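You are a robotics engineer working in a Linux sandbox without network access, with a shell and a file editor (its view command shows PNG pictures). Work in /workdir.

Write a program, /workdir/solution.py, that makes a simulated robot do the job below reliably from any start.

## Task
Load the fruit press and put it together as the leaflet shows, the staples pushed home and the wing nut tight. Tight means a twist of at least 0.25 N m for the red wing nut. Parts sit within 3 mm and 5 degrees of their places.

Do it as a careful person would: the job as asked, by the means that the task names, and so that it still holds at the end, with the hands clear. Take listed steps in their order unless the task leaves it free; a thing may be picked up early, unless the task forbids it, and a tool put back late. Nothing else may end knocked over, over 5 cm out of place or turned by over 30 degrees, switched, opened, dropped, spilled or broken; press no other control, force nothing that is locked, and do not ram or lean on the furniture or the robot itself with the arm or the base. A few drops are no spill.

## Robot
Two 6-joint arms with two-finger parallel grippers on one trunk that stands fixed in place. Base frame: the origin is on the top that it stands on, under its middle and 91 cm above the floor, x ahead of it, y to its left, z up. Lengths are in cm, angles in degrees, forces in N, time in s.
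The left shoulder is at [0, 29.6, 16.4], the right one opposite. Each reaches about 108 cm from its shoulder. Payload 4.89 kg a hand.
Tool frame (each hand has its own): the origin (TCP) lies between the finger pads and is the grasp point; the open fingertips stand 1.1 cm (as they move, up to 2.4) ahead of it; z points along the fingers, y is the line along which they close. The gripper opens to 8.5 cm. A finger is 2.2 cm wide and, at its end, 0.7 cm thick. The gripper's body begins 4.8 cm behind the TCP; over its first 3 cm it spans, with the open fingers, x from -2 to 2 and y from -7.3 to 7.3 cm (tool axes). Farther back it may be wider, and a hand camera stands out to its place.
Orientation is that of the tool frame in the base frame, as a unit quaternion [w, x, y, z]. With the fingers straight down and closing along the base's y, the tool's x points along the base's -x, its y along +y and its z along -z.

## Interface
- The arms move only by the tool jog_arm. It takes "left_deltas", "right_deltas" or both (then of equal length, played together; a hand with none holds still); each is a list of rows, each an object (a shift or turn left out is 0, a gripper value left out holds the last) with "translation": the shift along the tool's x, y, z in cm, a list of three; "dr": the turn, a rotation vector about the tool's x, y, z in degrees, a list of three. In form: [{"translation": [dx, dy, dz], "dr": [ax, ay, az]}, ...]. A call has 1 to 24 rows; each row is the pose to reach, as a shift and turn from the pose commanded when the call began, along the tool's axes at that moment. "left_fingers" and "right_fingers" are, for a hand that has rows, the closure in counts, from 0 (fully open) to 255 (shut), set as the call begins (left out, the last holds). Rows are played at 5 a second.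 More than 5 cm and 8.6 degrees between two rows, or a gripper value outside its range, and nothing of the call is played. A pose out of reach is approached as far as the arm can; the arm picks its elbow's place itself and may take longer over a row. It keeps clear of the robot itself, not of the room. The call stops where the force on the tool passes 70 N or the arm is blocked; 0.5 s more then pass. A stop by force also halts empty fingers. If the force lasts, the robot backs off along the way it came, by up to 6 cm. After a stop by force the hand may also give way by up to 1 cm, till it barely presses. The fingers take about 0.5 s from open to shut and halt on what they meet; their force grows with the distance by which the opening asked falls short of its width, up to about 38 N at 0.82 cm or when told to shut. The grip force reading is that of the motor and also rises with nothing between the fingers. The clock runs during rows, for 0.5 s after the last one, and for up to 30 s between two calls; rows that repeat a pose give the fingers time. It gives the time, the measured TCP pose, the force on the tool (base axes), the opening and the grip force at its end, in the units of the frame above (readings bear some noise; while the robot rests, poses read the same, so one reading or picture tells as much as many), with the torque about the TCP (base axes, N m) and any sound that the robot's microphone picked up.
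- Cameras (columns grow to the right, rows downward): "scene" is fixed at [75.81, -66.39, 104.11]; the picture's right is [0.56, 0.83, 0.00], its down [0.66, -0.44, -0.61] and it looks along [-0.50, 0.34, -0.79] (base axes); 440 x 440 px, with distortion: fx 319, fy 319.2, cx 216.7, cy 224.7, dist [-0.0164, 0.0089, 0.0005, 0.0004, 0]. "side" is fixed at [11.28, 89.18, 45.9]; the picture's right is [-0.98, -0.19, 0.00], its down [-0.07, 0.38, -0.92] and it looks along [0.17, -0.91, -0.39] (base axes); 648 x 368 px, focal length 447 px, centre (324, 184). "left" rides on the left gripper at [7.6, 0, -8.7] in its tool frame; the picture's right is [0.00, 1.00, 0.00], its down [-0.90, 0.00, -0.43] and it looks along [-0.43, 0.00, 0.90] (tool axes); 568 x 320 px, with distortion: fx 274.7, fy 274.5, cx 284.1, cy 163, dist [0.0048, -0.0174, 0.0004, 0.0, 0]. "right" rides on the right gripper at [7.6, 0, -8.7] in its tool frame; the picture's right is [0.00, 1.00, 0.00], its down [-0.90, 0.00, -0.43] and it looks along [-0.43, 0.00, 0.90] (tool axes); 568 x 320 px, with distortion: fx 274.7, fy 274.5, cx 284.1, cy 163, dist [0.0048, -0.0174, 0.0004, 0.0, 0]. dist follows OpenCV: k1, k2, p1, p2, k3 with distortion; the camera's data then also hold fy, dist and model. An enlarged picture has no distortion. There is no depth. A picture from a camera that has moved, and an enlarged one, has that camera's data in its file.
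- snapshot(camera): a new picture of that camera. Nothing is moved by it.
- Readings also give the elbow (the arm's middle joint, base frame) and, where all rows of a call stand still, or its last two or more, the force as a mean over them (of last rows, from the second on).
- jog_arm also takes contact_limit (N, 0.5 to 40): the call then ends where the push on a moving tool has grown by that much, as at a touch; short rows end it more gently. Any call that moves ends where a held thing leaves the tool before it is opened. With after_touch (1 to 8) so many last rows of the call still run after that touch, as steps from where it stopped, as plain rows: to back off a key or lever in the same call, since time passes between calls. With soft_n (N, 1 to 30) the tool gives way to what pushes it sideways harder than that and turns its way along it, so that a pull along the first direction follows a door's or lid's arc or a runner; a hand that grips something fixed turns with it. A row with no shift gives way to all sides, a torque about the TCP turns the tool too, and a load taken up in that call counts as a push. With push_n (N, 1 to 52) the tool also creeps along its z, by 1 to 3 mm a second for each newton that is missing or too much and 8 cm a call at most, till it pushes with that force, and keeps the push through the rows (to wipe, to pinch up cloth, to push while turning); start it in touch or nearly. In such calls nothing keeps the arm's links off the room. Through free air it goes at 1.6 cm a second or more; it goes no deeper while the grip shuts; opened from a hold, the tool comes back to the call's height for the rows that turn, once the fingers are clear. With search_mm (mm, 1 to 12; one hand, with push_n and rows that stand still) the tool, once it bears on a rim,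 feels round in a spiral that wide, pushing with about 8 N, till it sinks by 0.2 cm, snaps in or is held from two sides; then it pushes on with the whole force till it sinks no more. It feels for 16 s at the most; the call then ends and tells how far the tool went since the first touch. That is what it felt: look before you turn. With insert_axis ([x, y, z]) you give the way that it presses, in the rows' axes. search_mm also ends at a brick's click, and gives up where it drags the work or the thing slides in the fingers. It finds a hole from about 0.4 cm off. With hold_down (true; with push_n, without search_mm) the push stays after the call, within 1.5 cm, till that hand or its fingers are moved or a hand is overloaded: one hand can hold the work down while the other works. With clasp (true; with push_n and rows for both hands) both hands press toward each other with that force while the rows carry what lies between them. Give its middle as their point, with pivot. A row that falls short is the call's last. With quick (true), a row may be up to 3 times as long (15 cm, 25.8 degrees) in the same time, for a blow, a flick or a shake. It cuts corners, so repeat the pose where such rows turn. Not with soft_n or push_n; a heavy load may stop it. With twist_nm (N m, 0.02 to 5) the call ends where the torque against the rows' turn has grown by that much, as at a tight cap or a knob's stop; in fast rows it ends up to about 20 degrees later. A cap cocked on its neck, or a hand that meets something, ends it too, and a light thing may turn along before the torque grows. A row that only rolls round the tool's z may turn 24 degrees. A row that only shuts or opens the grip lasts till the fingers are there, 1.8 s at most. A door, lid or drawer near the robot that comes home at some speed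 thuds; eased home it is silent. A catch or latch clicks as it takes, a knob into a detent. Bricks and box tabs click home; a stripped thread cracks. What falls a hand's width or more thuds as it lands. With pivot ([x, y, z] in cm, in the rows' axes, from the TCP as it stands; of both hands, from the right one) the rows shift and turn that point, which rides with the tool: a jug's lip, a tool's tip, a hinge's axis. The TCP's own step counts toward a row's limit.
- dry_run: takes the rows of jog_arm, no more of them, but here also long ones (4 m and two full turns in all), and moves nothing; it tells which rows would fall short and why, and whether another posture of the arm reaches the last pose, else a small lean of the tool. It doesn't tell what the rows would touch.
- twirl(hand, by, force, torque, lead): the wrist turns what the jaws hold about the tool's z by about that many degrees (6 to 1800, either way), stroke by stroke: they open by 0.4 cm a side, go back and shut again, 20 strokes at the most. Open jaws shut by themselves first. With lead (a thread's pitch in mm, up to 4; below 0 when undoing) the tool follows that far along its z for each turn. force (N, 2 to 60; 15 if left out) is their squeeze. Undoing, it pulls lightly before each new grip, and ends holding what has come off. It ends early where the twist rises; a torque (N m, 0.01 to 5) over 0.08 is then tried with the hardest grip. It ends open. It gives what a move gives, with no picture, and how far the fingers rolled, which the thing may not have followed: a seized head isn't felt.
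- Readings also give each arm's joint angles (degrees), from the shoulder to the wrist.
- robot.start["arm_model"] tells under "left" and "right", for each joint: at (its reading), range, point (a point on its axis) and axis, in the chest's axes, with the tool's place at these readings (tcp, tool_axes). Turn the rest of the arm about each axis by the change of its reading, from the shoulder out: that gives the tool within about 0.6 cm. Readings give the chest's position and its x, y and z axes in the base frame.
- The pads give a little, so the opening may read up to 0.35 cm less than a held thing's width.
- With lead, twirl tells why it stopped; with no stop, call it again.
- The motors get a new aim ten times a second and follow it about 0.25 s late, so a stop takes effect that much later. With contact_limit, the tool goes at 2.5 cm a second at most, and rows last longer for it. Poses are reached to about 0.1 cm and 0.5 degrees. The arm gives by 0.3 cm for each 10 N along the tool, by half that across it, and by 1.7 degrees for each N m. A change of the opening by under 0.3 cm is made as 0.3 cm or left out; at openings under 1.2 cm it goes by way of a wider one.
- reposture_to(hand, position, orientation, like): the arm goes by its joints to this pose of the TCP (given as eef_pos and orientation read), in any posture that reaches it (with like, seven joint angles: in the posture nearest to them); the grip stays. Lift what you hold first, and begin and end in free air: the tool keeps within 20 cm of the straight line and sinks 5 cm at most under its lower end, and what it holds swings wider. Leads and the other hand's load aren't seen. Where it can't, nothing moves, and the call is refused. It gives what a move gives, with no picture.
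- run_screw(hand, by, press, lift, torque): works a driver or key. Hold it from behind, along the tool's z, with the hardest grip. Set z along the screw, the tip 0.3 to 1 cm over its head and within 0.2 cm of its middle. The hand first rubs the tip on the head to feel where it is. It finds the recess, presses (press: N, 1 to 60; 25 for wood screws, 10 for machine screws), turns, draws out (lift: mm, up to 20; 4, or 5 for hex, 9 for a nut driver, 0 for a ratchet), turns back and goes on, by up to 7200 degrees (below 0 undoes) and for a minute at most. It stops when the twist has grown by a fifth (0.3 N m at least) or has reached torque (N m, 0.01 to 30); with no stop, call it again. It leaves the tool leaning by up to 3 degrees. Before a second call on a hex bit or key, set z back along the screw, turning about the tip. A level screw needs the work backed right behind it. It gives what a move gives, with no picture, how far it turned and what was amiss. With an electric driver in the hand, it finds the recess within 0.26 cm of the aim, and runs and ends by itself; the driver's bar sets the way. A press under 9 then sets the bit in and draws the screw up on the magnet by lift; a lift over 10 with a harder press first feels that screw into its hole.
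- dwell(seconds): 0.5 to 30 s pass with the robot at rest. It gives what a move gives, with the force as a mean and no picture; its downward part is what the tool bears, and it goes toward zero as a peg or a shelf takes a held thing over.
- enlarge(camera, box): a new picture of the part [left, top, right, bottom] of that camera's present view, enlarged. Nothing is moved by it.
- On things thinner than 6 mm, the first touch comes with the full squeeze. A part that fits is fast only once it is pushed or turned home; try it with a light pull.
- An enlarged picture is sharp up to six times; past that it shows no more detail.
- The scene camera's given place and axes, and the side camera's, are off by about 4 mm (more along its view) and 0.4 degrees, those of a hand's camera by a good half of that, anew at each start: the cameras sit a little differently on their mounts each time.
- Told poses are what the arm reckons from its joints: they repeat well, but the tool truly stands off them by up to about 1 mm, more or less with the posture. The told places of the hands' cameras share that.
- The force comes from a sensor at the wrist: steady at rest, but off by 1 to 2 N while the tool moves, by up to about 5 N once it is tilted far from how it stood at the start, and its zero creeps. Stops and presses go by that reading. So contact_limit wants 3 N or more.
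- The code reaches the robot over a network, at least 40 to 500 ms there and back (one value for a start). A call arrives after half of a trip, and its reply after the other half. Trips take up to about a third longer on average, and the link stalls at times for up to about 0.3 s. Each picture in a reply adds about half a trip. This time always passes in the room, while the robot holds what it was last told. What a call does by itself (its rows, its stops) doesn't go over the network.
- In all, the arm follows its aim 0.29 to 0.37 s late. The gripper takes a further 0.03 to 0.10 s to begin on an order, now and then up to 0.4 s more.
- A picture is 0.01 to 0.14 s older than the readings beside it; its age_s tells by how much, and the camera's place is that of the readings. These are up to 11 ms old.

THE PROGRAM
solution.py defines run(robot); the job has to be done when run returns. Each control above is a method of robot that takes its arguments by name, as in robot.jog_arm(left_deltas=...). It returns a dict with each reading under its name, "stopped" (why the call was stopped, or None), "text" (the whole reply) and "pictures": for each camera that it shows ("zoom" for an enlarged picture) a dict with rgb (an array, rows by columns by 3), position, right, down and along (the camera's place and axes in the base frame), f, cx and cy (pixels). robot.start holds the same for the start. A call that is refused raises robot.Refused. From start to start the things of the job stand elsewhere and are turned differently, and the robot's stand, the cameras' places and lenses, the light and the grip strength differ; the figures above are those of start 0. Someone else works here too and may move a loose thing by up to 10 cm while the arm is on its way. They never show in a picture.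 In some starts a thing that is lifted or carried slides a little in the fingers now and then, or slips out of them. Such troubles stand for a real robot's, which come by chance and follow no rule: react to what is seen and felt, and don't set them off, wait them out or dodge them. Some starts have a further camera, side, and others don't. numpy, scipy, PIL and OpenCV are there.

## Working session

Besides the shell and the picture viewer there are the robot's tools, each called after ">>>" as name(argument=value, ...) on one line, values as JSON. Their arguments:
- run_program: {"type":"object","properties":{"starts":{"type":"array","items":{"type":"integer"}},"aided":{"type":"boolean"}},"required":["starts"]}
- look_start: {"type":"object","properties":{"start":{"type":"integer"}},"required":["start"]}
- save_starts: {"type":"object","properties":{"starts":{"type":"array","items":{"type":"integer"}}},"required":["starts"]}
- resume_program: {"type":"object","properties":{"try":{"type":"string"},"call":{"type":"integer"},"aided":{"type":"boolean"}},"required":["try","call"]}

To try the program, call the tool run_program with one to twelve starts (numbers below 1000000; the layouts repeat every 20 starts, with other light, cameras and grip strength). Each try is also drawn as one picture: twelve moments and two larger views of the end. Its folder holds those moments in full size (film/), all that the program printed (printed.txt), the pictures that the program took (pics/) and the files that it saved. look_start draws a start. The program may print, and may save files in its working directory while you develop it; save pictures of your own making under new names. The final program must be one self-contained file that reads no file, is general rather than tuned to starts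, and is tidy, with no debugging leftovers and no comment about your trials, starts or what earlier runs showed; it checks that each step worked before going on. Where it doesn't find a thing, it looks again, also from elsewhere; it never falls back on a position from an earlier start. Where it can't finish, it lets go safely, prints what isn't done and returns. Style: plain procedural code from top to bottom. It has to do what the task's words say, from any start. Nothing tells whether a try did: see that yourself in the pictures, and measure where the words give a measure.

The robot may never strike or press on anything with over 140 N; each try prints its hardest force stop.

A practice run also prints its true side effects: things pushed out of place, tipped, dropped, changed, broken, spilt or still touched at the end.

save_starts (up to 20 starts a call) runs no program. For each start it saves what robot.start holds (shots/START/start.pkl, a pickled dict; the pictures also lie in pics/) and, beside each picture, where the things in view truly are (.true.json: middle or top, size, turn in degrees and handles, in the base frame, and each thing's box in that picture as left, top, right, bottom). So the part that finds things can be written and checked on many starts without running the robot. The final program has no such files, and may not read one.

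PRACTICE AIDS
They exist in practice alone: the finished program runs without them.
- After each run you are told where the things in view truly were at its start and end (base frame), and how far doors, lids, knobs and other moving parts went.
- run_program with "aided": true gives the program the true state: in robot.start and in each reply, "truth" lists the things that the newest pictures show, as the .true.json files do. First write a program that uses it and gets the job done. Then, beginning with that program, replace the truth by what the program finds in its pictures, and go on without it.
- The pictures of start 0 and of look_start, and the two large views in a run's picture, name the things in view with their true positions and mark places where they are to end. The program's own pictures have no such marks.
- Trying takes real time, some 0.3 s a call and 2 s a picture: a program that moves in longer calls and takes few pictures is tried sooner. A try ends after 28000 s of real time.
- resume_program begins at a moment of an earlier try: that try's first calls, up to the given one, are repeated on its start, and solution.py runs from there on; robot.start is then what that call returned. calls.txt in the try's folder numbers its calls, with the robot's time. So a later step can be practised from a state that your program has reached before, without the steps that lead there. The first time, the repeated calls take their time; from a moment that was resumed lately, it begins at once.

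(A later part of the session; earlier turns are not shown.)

```bash
cd /workdir && cat src/70_handling.py
```

```text
# ---------------------------------------------------------------- taking and setting down

IN_HAND = np.array([0.3, 0.05, 0.3, 0.7, 2, 0.7])
SLID = np.array([1, 0.3, 1, 5, 12, 6])
NUDGED = np.array([1, 1, 0.001, 0.01, 0.01, 0.1])
ANCHOR = np.array([0.2, 0.2, 0.1, 0.001, 0.001, 0.001])

# How far a seated part may seem off: sideways, in height, in its turn and in its lean. The spindle centres the last three.
LIMITS = {'bag': (0.22, 0.3, 3, 3.5), 'half': (0.24, 0.24, 3, 2), 'staple': (0.28, 0.3, 4.3, 6), 'moon': (0.24, 0.3, 3.5, 3),
          'block': (0.22, 0.3, 3, 6), 'plate': (0.5, 0.3, 90, 4), 'washer': (0.5, 0.35, 90, 7), 'nut': (0.5, 0.35, 90, 6)}
# What the task allows; it has to do where a kind has given trouble more than once.
TOLERANCE = (0.3, 0.3, 5, 5)
TROUBLES = []


def holds(hand):
    return hand in HELD and gap_now(hand) > max(0.2, HELD[hand]['grasp']['width'] - 0.8)


def held_name(hand):
    if not holds(hand):
        raise Trouble('the %s has slipped out' % HELD[hand]['name'])
    return HELD[hand]['name']


def tool_for(hand, pose):
    return pose @ inv(HELD[hand]['pose'])


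def slid_fit(hand, views):
    """The best fit of a held thing that may have slid or swung far in the fingers, which only takes it downward."""
    name, axes, pads = HELD[hand]['name'], tool_pose(hand)[:3, :3], moved(tool_pose(hand), (0, 0, 1))
    pose, blockers, middle = THINGS[name]['pose'], solids_but(name), shape_of(name)['middle']
    turns = [(0, angle, 0) for angle in range(-90, 91, 10)] + [(x, 0, z) for x, z in arc(10, count=4)]
    starts = [shift(z=-sunk) @ turned_about(pose, pads, axes @ vector) for vector in turns for sunk in (0, 0.8)]
    starts += [shift(*axes @ (x, 0, z)) @ pose for x, z in arc(1.2, count=6)]
    fits = [fitted(shape_of(name), start, views, blockers, SLID, SPANS, axes) for start in starts
            if moved(start, middle)[2] < middle_of(name)[2] + 0.4]
    fits = [fit for fit in fits if moved(fit[0], middle)[2] < middle_of(name)[2] + 0.6]
    return best_fit(name, views, [max(fits, key=lambda fit: fit[1])[0] if fits else pose], SLID, SPANS[2:], axes)


def measure_held(hand, views):
    """Finds how the thing sits in the fingers. One view alone has to speak clearly for a slide."""
    name, tool = held_name(hand), tool_pose(hand)
    pose, pads, doubt = THINGS[name]['pose'], moved(tool, (0, 0, 1)), 1.02 if len(views) > 1 else 1.12
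    starts = [pose, tool @ inv(HELD[hand]['grasp']['pose'])] + [turned_about(pose, pads, angle * tool[:3, 1]) for angle in (-8, 8, -18, 18)]
    slack = IN_HAND
    if THINGS[name]['kind'] == 'half':
        starts, slack = starts + [pose @ turn(z=yaw) for yaw in (-4, 4, -8, 8)], IN_HAND * (1.5, 3, 1.5, 3, 1.5, 4)
    pose, score = best_fit(name, views, starts, slack, SPANS, tool[:3, :3], doubt=doubt)
    starts = [pose] + [shift(*tool[:3, :3] @ (x, 0, z)) @ pose for x, z in arc(0.5, count=6)]
    pose, score = best_fit(name, views, starts, slack, SPANS[2:], tool[:3, :3], doubt=doubt)
    if score < GOOD + 0.08:
        slid, better = slid_fit(hand, views)
        if better > max((doubt + 0.06) * score, FAIR):
            pose, score = slid, better
    if score < 0.8 * FAIR:
        raise Trouble('the %s is not to be seen in the fingers' % name)
    THINGS[name]['pose'], HELD[hand]['pose'] = pose, inv(tool) @ pose


def look_at_held(robot, hand):
    measure_held(hand, [picture(robot, hand, points_of(held_name(hand)), 2.5)])


def glance_at_held(robot, hand):
    """Like look_at_held, where the step has to go on even if the thing doesn't show well."""
    try:
        look_at_held(robot, hand)
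    except Trouble as trouble:
        print(trouble)


def ease(robot, hand, goal, what, limit=8):
    """Moves straight and slowly to a pose that should be reached without a touch."""
    if glide(robot, hand, goal, 1.0, contact_limit=limit):
        raise Trouble('the %s hand was stopped %s' % (hand, what))


def touch_down(robot, hand, goal, past=0.0, limit=5):
    """Lowers the tool to the goal, or that much past it, unless it bears on something; gives how far above the goal it ends."""
    near = shift(z=0.7) @ goal
    if tool_pose(hand)[2, 3] < near[2, 3] + 0.3 or not glide(robot, hand, near, 0.4, contact_limit=limit):
        glide(robot, hand, shift(z=-past) @ goal, 0.11, contact_limit=limit)
    return tool_pose(hand)[2, 3] - goal[2, 3]


def close_on(robot, hand, name, grasp, origin):
    """Shuts the fingers on a thing; opens them again unless they meet it as they should."""
    thing = THINGS[name]
    miss = abs(set_fingers(robot, hand, 0) - grasp['width'])
    if miss > (0.11 if thing['kind'] == 'block' else 0.6):
        set_fingers(robot, hand, grasp['opening'])
        if miss < 0.3:
            thing.update(pose=thing['pose'] @ TWINS['block'][0], felt=True)
            raise Setback('the %s lies on another side than it seemed' % name)
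        raise Trouble('the fingers did not close on the %s as they should' % name)
    HELD[hand] = {'name': name, 'grasp': grasp, 'pose': inv(tool_pose(hand)) @ thing['pose'], 'origin': origin}


def approach(robot, name, move):
    """Brings the hand above a thing; tells whether the arm can go on from there to take and lift it."""
    hand, grasp, thing = move['hand'], move['grasp'], THINGS[name]
    tool = thing['pose'] @ grasp['pose']
    park(robot, OTHER[hand], move['parking'])
    lift = [pose @ grasp['pose'] for pose in way_up(thing['kind'], thing['pose'], move['slant'])]
    return (arrives(robot, hand, way_in(tool)[0], grasp['opening'])
            and in_reach(robot, hand, [way_in(tool)[1], tool @ shift(z=-2), tool @ shift(z=0.3), *lift]))


def grip(robot, name, move, views):
    """Takes hold of a thing from above it, and sees how the fingers have it."""
    hand, grasp, thing = move['hand'], move['grasp'], THINGS[name]
    READING['tried'].append((thing['kind'], grasp['number']))
    view = picture(robot, hand, points_of(name))
    if best_fit(name, [view], [thing['pose']], 0.1 * LOOSE, SPANS[2:])[1] < 0.5 * thing['score']:
        READING['tried'].pop()
        raise Trouble('the %s has been moved' % name)
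    thing['pose'] = best_fit(name, views + [view], [thing['pose']], spans=SPANS[3:])[0]
    tool = thing['pose'] @ grasp['pose']
    ease(robot, hand, way_in(tool)[1], 'above the ' + name)
    ease(robot, hand, tool, 'on its way to the ' + name)
    close_on(robot, hand, name, grasp, thing['pose'])
    try:
        look_at_held(robot, hand)
    except Trouble:
        del HELD[hand]
        set_fingers(robot, hand, grasp['opening'])
        raise


def hand_over(robot, hand, goals, waiting):
    """Passes the held thing to the other hand in mid-air; gives the move by which that hand brings it to one of the goals."""
    name, taker, held = held_name(hand), OTHER[hand], HELD[hand]
    move = plan_passing(name, hand, {**held['grasp'], 'pose': inv(held['pose'])}, goals, waiting)
    if not move:
        raise Setback('the other hand cannot take the %s over' % name)
    grasp, thing = move['grasp'], THINGS[name]
    travel(robot, hand, tool_for(hand, move['meeting']))
    look_at_held(robot, hand)
    travel(robot, taker, thing['pose'] @ grasp['pose'] @ shift(z=-PASSING), grasp['opening'])
    views = [picture(robot, which, points_of(held_name(hand))) for which in (hand, taker)]
    measure_held(hand, views)
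    thing['pose'] = pose = best_fit(name, views[1:], [thing['pose']], 0.04 * LOOSE, SPANS[2:])[0]
    leaving = taker
    try:
        ease(robot, taker, pose @ grasp['pose'], 'on its way to the ' + name)
        close_on(robot, taker, name, grasp, held['origin'])
        HELD[taker]['pose'], leaving = inv(tool_pose(taker)) @ pose, hand
        del HELD[hand]
        set_fingers(robot, hand, release_gap(held['grasp']) + 0.3)
    finally:
        glide(robot, leaving, tool_pose(leaving) @ shift(z=-PASSING), 1.5)
    look_at_held(robot, taker)
    park(robot, hand, move['parking'])
    return move


def raise_held(robot, hand, slant=0):
    """Lifts the held thing clear of all around it."""
    name = held_name(hand)
    kind, pose, height = THINGS[name]['kind'], THINGS[name]['pose'], HOVER if over_press(name) else 11
    THINGS[name].pop('seat', None)
    if points_of(name)[:, 2].min() < height - 0.5:
        way = way_up(kind, pose, slant)
        for step, limit in ((way[0], 25), (way[1], 25), (lifted(pose, kind, HOVER) if height == HOVER else way[-1], 15)):
            ease(robot, hand, tool_for(hand, step), 'lifting the ' + name, limit)


def let_go(robot, hand):
    """Opens the fingers a little and draws them back."""
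    gap = release_gap(HELD[hand]['grasp'])
    held_name(hand)
    del HELD[hand]
    set_fingers(robot, hand, gap)
    withdraw(robot, hand)


def withdraw(robot, hand):
    high, back = way_in(tool_pose(hand))
    play(robot, hand, line(tool_pose(hand), back, 1.0) + line(back, high, 2.0) + [high])


def set_down(robot, hand, goal):
    """Leaves the held thing on the table or a board."""
    name = held_name(hand)
    travel(robot, hand, tool_for(hand, lifted(goal, THINGS[name]['kind'], 11)))
    glance_at_held(robot, hand)
    held_name(hand)
    touch_down(robot, hand, tool_for(hand, goal), 0.3)
    let_go(robot, hand)


# ---------------------------------------------------------------- seating parts on the press

def on_press(name):
    return inv(THINGS['pan']['pose']) @ THINGS[name]['pose']


def over_press(name):
    return norm(points_of(name)[:, :2] - THINGS['pan']['pose'][:2, 3], axis=1).min() < PAN_RADIUS - 0.5


def seated(kind):
    return [name for name, thing in THINGS.items() if thing['kind'] == kind and thing.get('seat') is not None]


def misfit(name, seat):
    """How far a part is from a seat: sideways, in height, in its turn and in its lean."""
    kind, pose, middle = THINGS[name]['kind'], on_press(name), shape_of(name)['middle']
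    vector = min((rotation_vector(pose @ inv(seat @ like)) for like in likes_of(kind)), key=norm)
    way = moved(pose, middle) - moved(seat, middle)
    return np.array([norm(way[:2]), abs(way[2]), abs(vector[2]), norm(vector[:2])])


def sits_well(name, seat, share=1.0):
    """Whether a part is as near to a seat as it should be; with a share, that much nearer sideways and in its turn."""
    kind = THINGS[name]['kind']
    limits = np.maximum(LIMITS[kind], TOLERANCE if TROUBLES.count(kind) > 1 else 0)
    return (misfit(name, seat) < limits * (share, 1, share, 1)).all()


def aim_for(kind, place):
    """Where exactly to bring a part: staples and half-moon boards go by how the basket stands."""
    halves = [on_press(name) for name in seated('half')]
    if kind == 'staple':
        lugs = np.vstack([moved(half, [(-LUG_X, LUG_Y, LUG_TOP), (LUG_X, LUG_Y, LUG_TOP)]) for half in halves])
        first, second = lugs[lugs[:, 0] * place[0, 3] > 0]
        yaw = wrapped(np.degrees(np.arctan2(*(second - first)[1::-1])) - 90, 180)
        return shift(*(first + second)[:2] / 2, place[2, 3]) @ turn(z=0.6 * yaw) @ frame(place[:3, :3])
    if kind == 'moon':
        half = max(halves, key=lambda half: half[1, 1] * place[1, 1])
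        return shift(half[0, 3], 0.5 * half[1, 3]) @ place
    return place


def watch(robot, hand, name, places):
    """Brings the other hand's camera to where it sees a part at these places in the press frame; gives the hands that watch."""
    poses = [THINGS['pan']['pose'] @ place for place in places]
    tools = [tool_for(hand, pose) for pose in poses]
    ways = [joints_for(hand, tool) for tool in tools + [way_in(tools[-1])[0]]]
    if any(joints is None for joints in ways):
        raise Trouble('the %s arm cannot bring the %s to its seat as it holds it' % (hand, name))
    hiding = solids_but(name) + solids_of([(gripper_shape(gap_now(hand)), tools[1])])
    points = np.vstack([moved(pose, shape_of(name)['edges'][:, :3]) for pose in poses[:2]])
    came = take_viewpoint(robot, OTHER[hand], points, 34, [(tools[1] @ CAMERA)[:3, 3]], 58, hiding, ways)
    return [hand, OTHER[hand]] if came else [hand]


def anchors_in(views):
    """Measures the press anew, as the first view shows it; gives for each camera the shift that makes it see the press just there."""
    press = joined(SHAPES['pan'], *[placed(on_press(name), SHAPES['half']) for name in seated('half')])
    pose, score = best_fit('pan', views, [THINGS['pan']['pose']], NUDGED, shape=press)
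    if score < 0.6 * FAIR:
        raise Trouble('the pan is not where it was seen')
    starts = [pose] + [shift(*xy) @ pose for xy in arc(0.2, count=4)]
    fits = [best_fit('pan', [view], starts, ANCHOR, SPANS[2:], shape=press)[0] for view in views]
    set_pan(shift(*(fits[0] - pose)[:2, 3]) @ pose)
    return {view['hand']: THINGS['pan']['pose'] @ inv(fit) for view, fit in zip(views, fits)}


def sight_pan(robot, hands):
    """Looks at the press with these hands' cameras, and gives their anchors. The basket may shift until it is locked."""
    views = [picture(robot, hand, points_of('pan'), 0.7) for hand in hands]
    anchors = anchors_in(views)
    views = [{**view, 'told': anchors[view['hand']] @ view['told']} for view in views]
    for name in seated('half') if not seated('moon') else []:
        THINGS[name]['pose'] = best_fit(name, views, [THINGS[name]['pose']], 0.1 * LOOSE, SPANS[3:])[0]
    return anchors


def anchored_views(robot, anchors, name):
    views = [picture(robot, hand, points_of(name)) for hand in anchors]
    return [{**view, 'told': anchors[view['hand']] @ view['told']} for view in views]


def bring_to_seat(robot, hand, place):
    """Carries the held part over its seat and lowers it there; gives the hands whose cameras watch."""
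    name = held_name(hand)
    kind = THINGS[name]['kind']
    outward = unit(moved(place, shape_of(name)['middle']) * (1, 1, 0)) * (kind in ('bag', 'half', 'moon', 'block'))
    aside = shift(*0.5 * outward + (0, 0, TASK[kind][1])) @ place
    high = lifted(aside, kind, HOVER)

    def tool_at(pose):
        return tool_for(hand, THINGS['pan']['pose'] @ pose)

    def measure():
        measure_held(hand, anchored_views(robot, anchors, held_name(hand)))

    travel(robot, hand, tool_at(high))
    hands = watch(robot, hand, held_name(hand), [high, aside, place])
    anchors = sight_pan(robot, hands)
    measure()
    if hand_room(tool_at(place), gap_now(hand) + 0.4, obstacles(name)) < -0.05:
        raise Setback('the %s has turned too far in the fingers' % name)
    glide(robot, hand, tool_at(high))
    ease(robot, hand, tool_at(aside), 'lowering the ' + name)
    anchors = sight_pan(robot, hands)
    measure()
    for offset in [(0, 0), (0, 0), *arc(0.15, count=4)]:
        aim = aim_for(kind, place)
        way = [shift(*offset) @ aim @ step for step in entry(kind, inv(HELD[hand]['pose']))] or [shift(*offset, TASK[kind][1]) @ aim]
        ease(robot, hand, tool_at(way[0]), 'over the seat of the ' + name)
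        rows = [pose for a, b in zip(way, way[1:]) for pose in line(tool_at(a), tool_at(b), 0.25, 2)]
        if not play(robot, hand, rows, contact_limit=6):
            left = touch_down(robot, hand, tool_at(aim if rows or kind in ('bag', 'block') else shift(*offset) @ aim))
            if kind == 'nut' and left < 1.6:
                return hands
            if kind == 'staple' and push_staple(robot, hand, tool_at(aim)):
                slide(robot, hand, tool_at(frame(place[:3, :3], on_press(name)[:3, 3])))
                return hands
            measure()
            if kind not in ('nut', 'staple') and sits_well(name, aim, 0.7):
                if kind == 'half':
                    slide(robot, hand, tool_at(aim))
                return hands
        glide(robot, hand, shift(z=max(tool_at(way[0])[2, 3] - tool_pose(hand)[2, 3], 0.3)) @ tool_pose(hand), 0.7)
        measure()
    raise Trouble('the %s does not go down to its seat' % name)


def slide(robot, hand, goal):
    """Sets the held part right on its seat, without lifting it."""
    goal = shift(z=tool_pose(hand)[2, 3] - goal[2, 3]) @ goal
    play(robot, hand, line(tool_pose(hand), goal, 0.1, 1.5) + [goal], contact_limit=6)


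def push_staple(robot, hand, goal):
    """Pushes the held staple into the lugs, feeling for their holes if it bears on them; tells whether it went home."""
    if tool_pose(hand)[2, 3] > goal[2, 3] + PIN_LENGTH - 0.3:
        play(robot, hand, [tool_pose(hand)] * 3, push_n=10, search_mm=3, insert_axis=(-tool_pose(hand)[2, :3]).tolist())
        held_name(hand)
    if tool_pose(hand)[2, 3] < goal[2, 3] + PIN_LENGTH - 0.3:
        glide(robot, hand, shift(z=goal[2, 3] - 0.7 - tool_pose(hand)[2, 3]) @ tool_pose(hand), 0.12, contact_limit=12)
    return tool_pose(hand)[2, 3] < goal[2, 3] + 0.25


def check_seat(robot, anchors, name):
    """Measures a part that lies on the press, and notes it as seated if it sits well."""
    thing, seats = THINGS[name], TASK[THINGS[name]['kind']][0]
    thing['seat'] = None
    pose, score = searched_fit(name, anchored_views(robot, anchors, name), thing['pose'])
    if score < FAIR:
        raise Setback('the %s is not to be seen on its seat' % name)
    thing.update(pose=pose, score=score)
    seat = min(range(len(seats)), key=lambda seat: misfit(name, seats[seat])[0])
    if not sits_well(name, seats[seat]):
        raise Setback('the %s does not sit well' % name)
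    thing['seat'] = seat


def check_afresh(robot, name):
    """Like check_seat, from viewpoints that are chosen for it."""
    hands = []
    for hand in SIDE:
        eyes = [(tool_pose(other) @ CAMERA)[:3, 3] for other in hands]
        hands += [hand] * take_viewpoint(robot, hand, points_of(name), 32, eyes, 45, solids_but(name))
    check_seat(robot, sight_pan(robot, hands), name)
```

```bash
cd /workdir && cat src/80_job.py
```

```text
# ---------------------------------------------------------------- the wing nut

TIGHT = 0.25


def turning_room(hand, tool):
    """How far the wrist can turn clockwise from this pose."""
    joints = joints_for(hand, tool)
    return -1.0 if joints is None or abs(joints[5]) > 168 else 168 - SIDE[hand] * joints[5]


def roll(robot, hand, angle, step, **options):
    """Turns the tool about its own axis; clockwise, seen from above, for an angle over 0."""
    count = int(np.ceil(abs(angle) / step))
    return play(robot, hand, [tool_pose(hand) @ turn(z=angle * (i + 1) / count) for i in range(count)], **options)


def twist_now(robot, hand):
    return noted(robot.dwell(seconds=0.5))[hand + '_torque'][2]


def on_spindle(name):
    return norm(on_press(name)[:2, 3]) < 0.3 and tilt_of(on_press(name)) < 6 and on_press(name)[2, 3] < SPINDLE_TOP - 0.2


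def regrip_nut(robot, hand):
    """Lets go of the nut, turns the wrist back above its wings and takes it again; gives the twist that the free hand reads."""
    name, held = held_name(hand), HELD.pop(hand)
    set_fingers(robot, hand, held['grasp']['width'] + 0.7)
    glide(robot, hand, shift(z=3.2) @ tool_pose(hand), 1.6)
    pose, score = best_fit(name, [picture(robot, hand, points_of(name))], [THINGS[name]['pose'] @ turn(z=yaw) for yaw in (0, 12, -12)],
                           np.array([0.02, 0.02, 0.05, 0.01, 0.01, 20]))
    if score < 0.8 * FAIR:
        raise Trouble('the nut does not stand on the spindle as it was left')
    THINGS[name]['pose'] = shift(*THINGS['pan']['pose'][:2, 3], pose[2, 3]) @ turn(z=yaw_of(pose))
    upright = [grasp for grasp in GRASPS['nut'] if grasp['pose'][2, 2] < -0.99]
    grasp = max(upright, key=lambda grasp: turning_room(hand, THINGS[name]['pose'] @ grasp['pose']))
    tool = THINGS[name]['pose'] @ grasp['pose']
    roll(robot, hand, turning_room(hand, tool_pose(hand)) - turning_room(hand, tool), 22)
    glide(robot, hand, shift(z=2.8) @ tool)
    ease(robot, hand, tool, 'on its way to the nut')
    free_twist = twist_now(robot, hand)
    set_fingers(robot, hand, 0)
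    HELD[hand] = {**held, 'grasp': grasp, 'pose': inv(tool_pose(hand)) @ THINGS[name]['pose']}
    return free_twist


def screw_down(robot, hand):
    """Runs the nut down the spindle stroke by stroke, and tightens it in small steps."""
    name, free_twist, twists = held_name(hand), twist_now(robot, hand), []
    THINGS[name]['seat'] = None
    for _ in range(18):
        stopped = roll(robot, hand, turning_room(hand, tool_pose(hand)), 8, push_n=5, twist_nm=0.15)
        while stopped and turning_room(hand, tool_pose(hand)) > 4 and on_press(held_name(hand))[2, 3] < 17.6:
            twists.append(twist_now(robot, hand) - free_twist)
            if twists[-1] > 1.6 * TIGHT or (np.array(twists) > 1.1 * TIGHT).sum() > 16:
                return
            roll(robot, hand, 2, 0.7)
        free_twist = regrip_nut(robot, hand)
    raise Trouble('the nut does not come tight')


# ---------------------------------------------------------------- the job

def take(robot, name, goals, by_detour):
    """Takes hold of a thing in a way that leads to one of the goals; gives that move."""
    views = examine(robot, name)
    grasps = takeable(name, THINGS[name]['pose'])
    READING['barred'].clear()
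    for _ in range(24):
        move = plan(name, grasps, goals, by_detour)
        if not move:
            break
        if approach(robot, name, move):
            grip(robot, name, move, views)
            return move
        READING['barred'].append((move['hand'], move['grasp']['number']))
    raise Trouble('there is no way to take the %s' % name)


def install(robot, name):
    """Brings one part to a free seat of its kind; before its turn, only out of the way."""
    kind = THINGS[name]['kind']
    taken = [THINGS[other]['seat'] for other in seated(kind)]
    places = [seat @ like for number, seat in enumerate(TASK[kind][0]) if number not in taken for like in likes_of(kind)]
    goals = [THINGS['pan']['pose'] @ place for place in places if kind == next_kind()]
    for by_detour in (True, True, False):
        move = take(robot, name, goals, by_detour)
        if 'detour' not in move:
            break
        raise_held(robot, move['hand'], move['slant'])
        glance_at_held(robot, move['hand'])
        set_down(robot, move['hand'], move['goal'])
        if not goals:
            return
    hands = [move['hand']]
    if kind != 'nut' or not on_spindle(name):
        raise_held(robot, move['hand'], move['slant'])
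        look_at_held(robot, move['hand'])
        if move['goal'] is None:
            move = hand_over(robot, move['hand'], goals, move['parking'])
        hands = bring_to_seat(robot, move['hand'], next(place for place, goal in zip(places, goals) if goal is move['goal']))
    if kind == 'nut':
        screw_down(robot, move['hand'])
    let_go(robot, move['hand'])
    THINGS[name]['seat'] = None
    try:
        check_seat(robot, sight_pan(robot, hands), name)
    except Setback:
        check_afresh(robot, name)
    READING['tried'].clear()


def put_aside(robot, hand):
    """Leaves the held thing where it was taken or at a free spot; the nut stays on the spindle."""
    name = held_name(hand)
    if THINGS[name]['kind'] == 'nut' and on_spindle(name):
        THINGS[name]['seat'] = None
        return let_go(robot, hand)
    raise_held(robot, hand)
    glance_at_held(robot, hand)
    origin, holding = HELD[hand]['origin'], {**HELD[hand]['grasp'], 'pose': inv(HELD[hand]['pose']), 'merit': 0}
    choices = [[origin]] if norm(origin[:2, 3] - THINGS['pan']['pose'][:2, 3]) > PAN_RADIUS else []
    choices += [*standing(name), *standing(name, [frame(THINGS[name]['pose'][:3, :3])])]
    for goals in [[shift(z=rise) @ goal for goal in goals] for rise in (0, 1.5, 4) for goals in choices]:
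        for _, grasp, goal in placings(name, [holding], goals):
            parking, room = room_to_place(name, goal, hand, grasp)
            if room > 0.2:
                park(robot, OTHER[hand], parking)
                return set_down(robot, hand, goal)
    raise Trouble('there is no place to put the %s down' % name)


def note_fall(name):
    """Expects a thing that has slipped out to lie below where it was, until it is seen again."""
    thing, others = THINGS[name], obstacles(name)
    while points_of(name)[:, 2].min() > 0.2 and distance_between(shape_of(name), thing['pose'], others) > -0.1:
        thing['pose'] = shift(z=-0.2) @ thing['pose']
    thing.pop('seat', None)
    FALLEN.add(thing['kind'])


def free_hands(robot):
    """Puts aside what is still held and takes both hands up and out."""
    for hand in list(HELD):
        if holds(hand):
            put_aside(robot, hand)
        else:
            note_fall(HELD.pop(hand)['name'])
    for hand in SIDE:
        if hand_room(tool_pose(hand), gap_now(hand), kept_clear()) < 1.5:
            set_fingers(robot, hand, min(gap_now(hand) + 0.6, OPEN))
            withdraw(robot, hand)


def next_kind():
    return next((kind for kind, (seats, _) in TASK.items() if len(seated(kind)) < len(seats)), None)


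def next_part(kind):
    """The part to take next. What lies astray on the press comes first; after a fall, so does the find that is least sure."""
    astray = sorted((name for name, thing in THINGS.items() if thing.get('seat', 0) is None), key=lambda name: -middle_of(name)[2])
    loose = [name for name, thing in THINGS.items() if thing['kind'] == kind and 'seat' not in thing]
    choices = astray or sorted(loose, key=lambda name: THINGS[name]['score'], reverse=kind not in FALLEN)
    if not choices:
        raise Trouble('a %s is not to be seen' % kind)
    return choices[TROUBLES.count(kind) // 2 % len(choices)]


def check_top(robot):
    """Measures again the parts that were seated last."""
    for name in next((seated(kind) for kind in list(TASK)[-2::-1] if seated(kind)), []):
        check_afresh(robot, name)


def build(robot):
    """Works through the leaflet, until all is seated or one kind of part has given too much trouble."""
    stale = True
    while next_kind() and TROUBLES.count(next_kind()) < 9:
        kind = next_kind()
        try:
            free_hands(robot)
            if stale:
                survey(robot, len(TROUBLES))
                stale = False
                check_top(robot)
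            install(robot, next_part(kind))
        except (Trouble, robot.Refused) as trouble:
            print(trouble)
            TROUBLES.append(kind)
            stale = stale or not isinstance(trouble, Setback)


def stand_back(robot):
    """Lets go of what is still held, in the end right below where it is, and takes both arms away from the work."""
    for attempt in range(4):
        try:
            for hand in [hand for hand in HELD if attempt > 1 and holds(hand)]:
                touch_down(robot, hand, shift(z=-points_of(held_name(hand))[:, 2].min()) @ tool_pose(hand))
                let_go(robot, hand)
            free_hands(robot)
            for hand in sorted(SIDE, key=lambda hand: -tool_pose(hand)[2, 3]):
                park(robot, hand)
            return
        except (Trouble, robot.Refused) as trouble:
            print(trouble)


def run(robot):
    begin(robot)
    build(robot)
    stand_back(robot)
    undone = [kind for kind, (seats, _) in TASK.items() if len(seated(kind)) < len(seats)]
    print('not done: ' + ', '.join(undone) if undone else 'the press is put together')
```

```bash
cd /workdir && ls runs/026_start120 && tail -32 runs/026_start120/calls.txt | cut -c1-200; cat tools/debug.py | head -120; du -sh runs; df -h . | tail -1
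```

```text
calls.txt
film
film.png
pics
printed.txt
solution.py
829 1514.2 s dwell
830 1515.6 s jog_arm
831 1516.6 s dwell
832 1517.9 s jog_arm
833 1519.0 s dwell
834 1520.3 s jog_arm
835 1521.3 s dwell
836 1522.7 s jog_arm
837 1523.7 s dwell
838 1525.0 s jog_arm
839 1526.0 s dwell
840 1527.3 s jog_arm
841 1528.4 s dwell
842 1529.7 s jog_arm
843 1530.8 s dwell
844 1532.1 s jog_arm
845 1533.1 s dwell
846 1534.4 s jog_arm
847 1535.8 s dwell
848 1537.1 s jog_arm
849 1538.1 s dwell
850 1539.6 s jog_arm
851 1541.9 s jog_arm
852 1542.0 s enlarge
853 1542.1 s enlarge
854 1542.8 s enlarge
855 1542.8 s enlarge
856 1548.0 s jog_arm
857 1550.7 s jog_arm
858 1555.0 s jog_arm
859 1556.1 s dwell
860 1557.2 s jog_arm


# ================================================================ DEBUG (never in the final program)
import pickle as _pk, time as _tm, os as _os, traceback as _tb
np.set_printoptions(precision=2, suppress=True, linewidth=200)
_KIND={'fruit press pan':'pan','press basket half':'half','basket staple':'staple','apple pulp bag':'bag','half moon board':'moon','pressing block':'block','pressure plate':'plate','brass thrust washer':'washer','red wing nut':'nut'}
_D={'calls':0,'n':0,'truth':[],'log':open('log.txt','w')}
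_print=print
def force_now(hand): return np.array(READING[hand+'_contact_force'],float)
def _log(*a):
    _print('[%d %.0fs]'%(_D['calls'],READING.get('time',0)),*a,file=_D['log'],flush=True)
def print(*a):
    _log('PRINT',*a); _print('[%d]'%_D['calls'],*a)
class _Proxy:
    def __init__(s,r): s.r=r; s.start=r.start; s.Refused=r.Refused
    def __getattr__(s,k):
        def f(**kw):
            _D['calls']+=1
            out=getattr(s.r,k)(**kw)
            if out.get('truth'): _D['truth']=out['truth']
            if out.get('stopped'):
                h='left' if 'left_deltas' in kw else 'right'
                _log('STOP',h,out['stopped'].split(':',1)[-1][:45],'F',out[h+'_contact_force'],'T',out[h+'_torque'],'gap',out[h+'_finger_gap'])
            for key in out:
                if 'out of reach' in key:
                    h=key.split()[0]; jj=np.delete(np.array(out[h+'_joint angles']),2); oj=np.delete(np.array(out[OTHER[h]+'_joint angles']),2)
                    _log('SHORT',h,out[key][:90],jj,oj,'room %.1f'%body_room(h,jj,out[h+'_finger_gap'],oj),[f.name for f in _tb.extract_stack()[-8:-1] if f.name not in('g','play')])
            return out
        return f
def _vs(name,pose=None):
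    t=THINGS[name]; pose=t['pose'] if pose is None else pose; k=t['kind']
    c=moved(pose,SHAPES[k]['middle'] if k!='pan' else (0,-1.25,9.5))
    s='%s yaw %.1f tilt %.1f'%(c,yaw_of(pose),tilt_of(pose))
    T=[x for x in _D['truth'] if _KIND.get(x['name'])==k]
    if T:
        x=min(T,key=lambda x:norm(c-x['centre'])); s+=' | err %s true yaw %.0f tilt %.0f'%(c-x['centre'],x['yaw'],x['tilt'])
    return s
def _shot(tag,name,views):
    ims=[]
    for v in views:
        im=(255*(v['rgb']/255.)**0.75).astype(np.uint8).copy()
        e=visible_edges(shape_of(name),THINGS[name]['pose'],v,solids_but(name))
        for p in projected(v,moved(THINGS[name]['pose'],e[:,:3]))[0]: cv2.circle(im,(int(p[0]*16),int(p[1]*16)),14,(0,255,255),-1,cv2.LINE_AA,4)
        ims.append(cv2.resize(im[::-1,::-1],(568,320)))
    if ims: cv2.imwrite('d%03d_%s_%s.jpg'%(_D['calls'],tag,name.replace(' ','')),np.hstack(ims)[...,::-1],[1,88])
def _strip(views): return [{k:x for k,x in v.items() if k not in('tones','slopes')} for v in views]
def _wrap(fname,before=None,after=None):
    f=globals()[fname]
    def g(*a,**k):
        if before: before(*a,**k)
        try: r=f(*a,**k)
        except Trouble:
            if after and fname in('measure_held',): _shot('FAIL',HELD[a[0]]['name'],a[1])
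            raise
        if after: after(r,*a,**k)
        return r
    globals()[fname]=g
def _state(*a):
    _pk.dump((THINGS,HELD,MOUNT,{k:READING[k] for k in READING if k in('calibrated','tried','surveys')},_D['calls']),open('state%d.pkl'%_D['calls'],'wb'))
    _log('=== state',*a[1:])
def _bf(r,name,views,*a,**k):
    _D['last']=(name,views,r[1])
    import sys
    c=sys._getframe(2).f_code.co_name
    if c in('grip','regrip_nut') and len(views)==1: _log(c,'view %.2f'%r[1],_vs(name,r[0]))
_wrap('best_fit',after=_bf)
_wrap('install',before=_state)
_wrap('take_stock',before=lambda views,*a:_pk.dump(([{**v,'rgb':cv2.imencode('.png',v['rgb'])[1],'free':v['free'].astype(np.float16)} for v in _strip(views)],THINGS,MOUNT,_D['truth']),open('survey%d.pkl'%_D['calls'],'wb')),
      after=lambda r,*a:[_log('stock',n,'%.2f'%t.get('score',0),_vs(n)) for n,t in THINGS.items() if t['kind']!='holder'])
_wrap('calibrate',after=lambda r,*a:_log('mount',*['%s %s %s'%(h,M[:3,3],rotation_vector(M)) for h,M in MOUNT.items()]))
def _ex(r,robot,name): _log('examine',name,len(r),'%.2f'%THINGS[name]['score'],_vs(name)); _shot('ex',name,r)
_wrap('examine',after=_ex)
def _tk(robot,name,m,views):
    g=m['grasp']; _log('take',name,m['hand'],m['parking'],'tip',moved(g['pose'],(0,0,fingertip(g['width']))),'no %d tilt %.0f'%(g['number'],180-tilt_of(THINGS[name]['pose']@g['pose'])),'open %.1f room %.1f slant %d'%(g['opening'],m['room'],m['slant']))
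_wrap('grip',before=_tk)
_wrap('approach',after=lambda r,robot,name,m:r or _log('barred',name,m['hand'],m['grasp']['number'],'room %.1f slant %d'%(m['room'],m['slant'])))
_wrap('set_fingers',after=lambda r,robot,hand,gap:gap==0 and _log('closed %.2f'%r))
def _mh(r,hand,views):
    n=HELD[hand]['name']; d=HELD[hand]['pose']@HELD[hand]['grasp']['pose']
    _log('held',n,len(views),'%.2f'%_D['last'][2],'gap %.2f'%gap_now(hand),'slip',d[:3,3],rotation_vector(d),_vs(n)); _shot('held',n,views)
_wrap('measure_held',after=_mh)
_wrap('sight_pan',after=lambda r,*a:_log('pan',_vs('pan'),*['%s %s'%(h,(M@THINGS['pan']['pose']-THINGS['pan']['pose'])[:3,3]) for h,M in r.items()]))
_wrap('touch_down',after=lambda r,robot,hand,*a:_log('touch %.2f'%r,force_now(hand)))
def _mf(r,name,seat,*a): _log('seat',name,'%.2f'%_D['last'][2],'ok' if r else 'BAD','off',misfit(name,seat),on_press(name)[:3,3],_vs(name)); _shot('seat',name,_D['last'][1])
_wrap('sits_well',after=_mf)
_wrap('plan_detour',after=lambda r,name,*a:_log('detour',name,r and (r['hand'],r['goal'][:3,3])))
_survey,_check_top=survey,check_top
def survey(robot,n):
    if not(RESUME and n==0): _survey(robot,n)
def check_top(robot):
    if not(RESUME and _D.setdefault('tops',0)==0): _check_top(robot)
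    _D['tops']=1
_wrap('twist_now',after=lambda r,robot,hand:_log('twist %.2f z %.2f yaw %.0f'%(r,on_press('nut')[2,3],yaw_of(tool_pose(hand)@DOWN)),force_now(hand),READING.get('sound') or ''))
_wrap('plan_passing',after=lambda r,name,hand,g,*a:_log('passing',name,hand,g['number'],r and (r['grasp']['number'],moved(r['meeting'],shape_of(name)['middle']),(r['meeting']@g['pose'])[:3,2],(r['meeting']@r['grasp']['pose'])[:3,2])))
_wrap('note_fall',after=lambda r,name:_log('fall',name,_vs(name)))
_travel=travel
def travel(robot,hand,goal,gap=None):
    try: _travel(robot,hand,goal,gap)
    except Trouble:
        _log('travel failed',joints_now(hand),joints_for(hand,goal),(goal-tool_pose(hand))[:3,3],READING['text'][:300].replace('\n',' ')); raise
_run,_begin=run,begin
def begin(robot):
    if RESUME:
        robot.start={'arm_model':_pk.load(open('/workdir/shots/0/start.pkl','rb'))['arm_model'],**robot.start,'pictures':{h:robot.snapshot(camera=h)['pictures'][h] for h in SIDE}}
    _begin(robot)
    if RESUME:
        T,H,M,R,c=_pk.load(open(RESUME,'rb')); THINGS.update(T); HELD.update(H); MOUNT.update(M); READING.update(R); _D['calls']=c
def run(robot):
    try: _run(_Proxy(robot))
    except Exception: _log(_tb.format_exc()); _print(_tb.format_exc()[-700:])
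    import resource; _log('cpu %.0f rss %d'%(_tm.process_time(),resource.getrusage(resource.RUSAGE_SELF).ru_maxrss//1024))
def _dump(tag,name,views,**k):
    vs=[{**v,'rgb':cv2.imencode('.png',v['rgb'])[1]} for v in _strip(views)]
    _pk.dump(dict(name=name,views=vs,things=THINGS,held=HELD,mount=MOUNT,truth=_D['truth'],reading={a:b for a,b in READING.items() if a not in('text','truth')},**k),open('f%03d_%s.pkl'%(_D['calls'],tag),'wb'))
_wrap('measure_held',before=lambda hand,views:hand in HELD and _dump('held',HELD[hand]['name'],views,hand=hand))
def _bf0(name,views,starts,*a,**k):
    import sys
    c=sys._getframe(2).f_code.co_name
    if c in('examine','check_seat','regrip_nut','grip'): _dump(c,name,views,starts=starts if isinstance(starts,list) else [starts])
_wrap('anchors_in',before=lambda views:_dump('sight_pan','pan',views))
13G	runs
/dev/vda        252G   15G   68G  18% /
```

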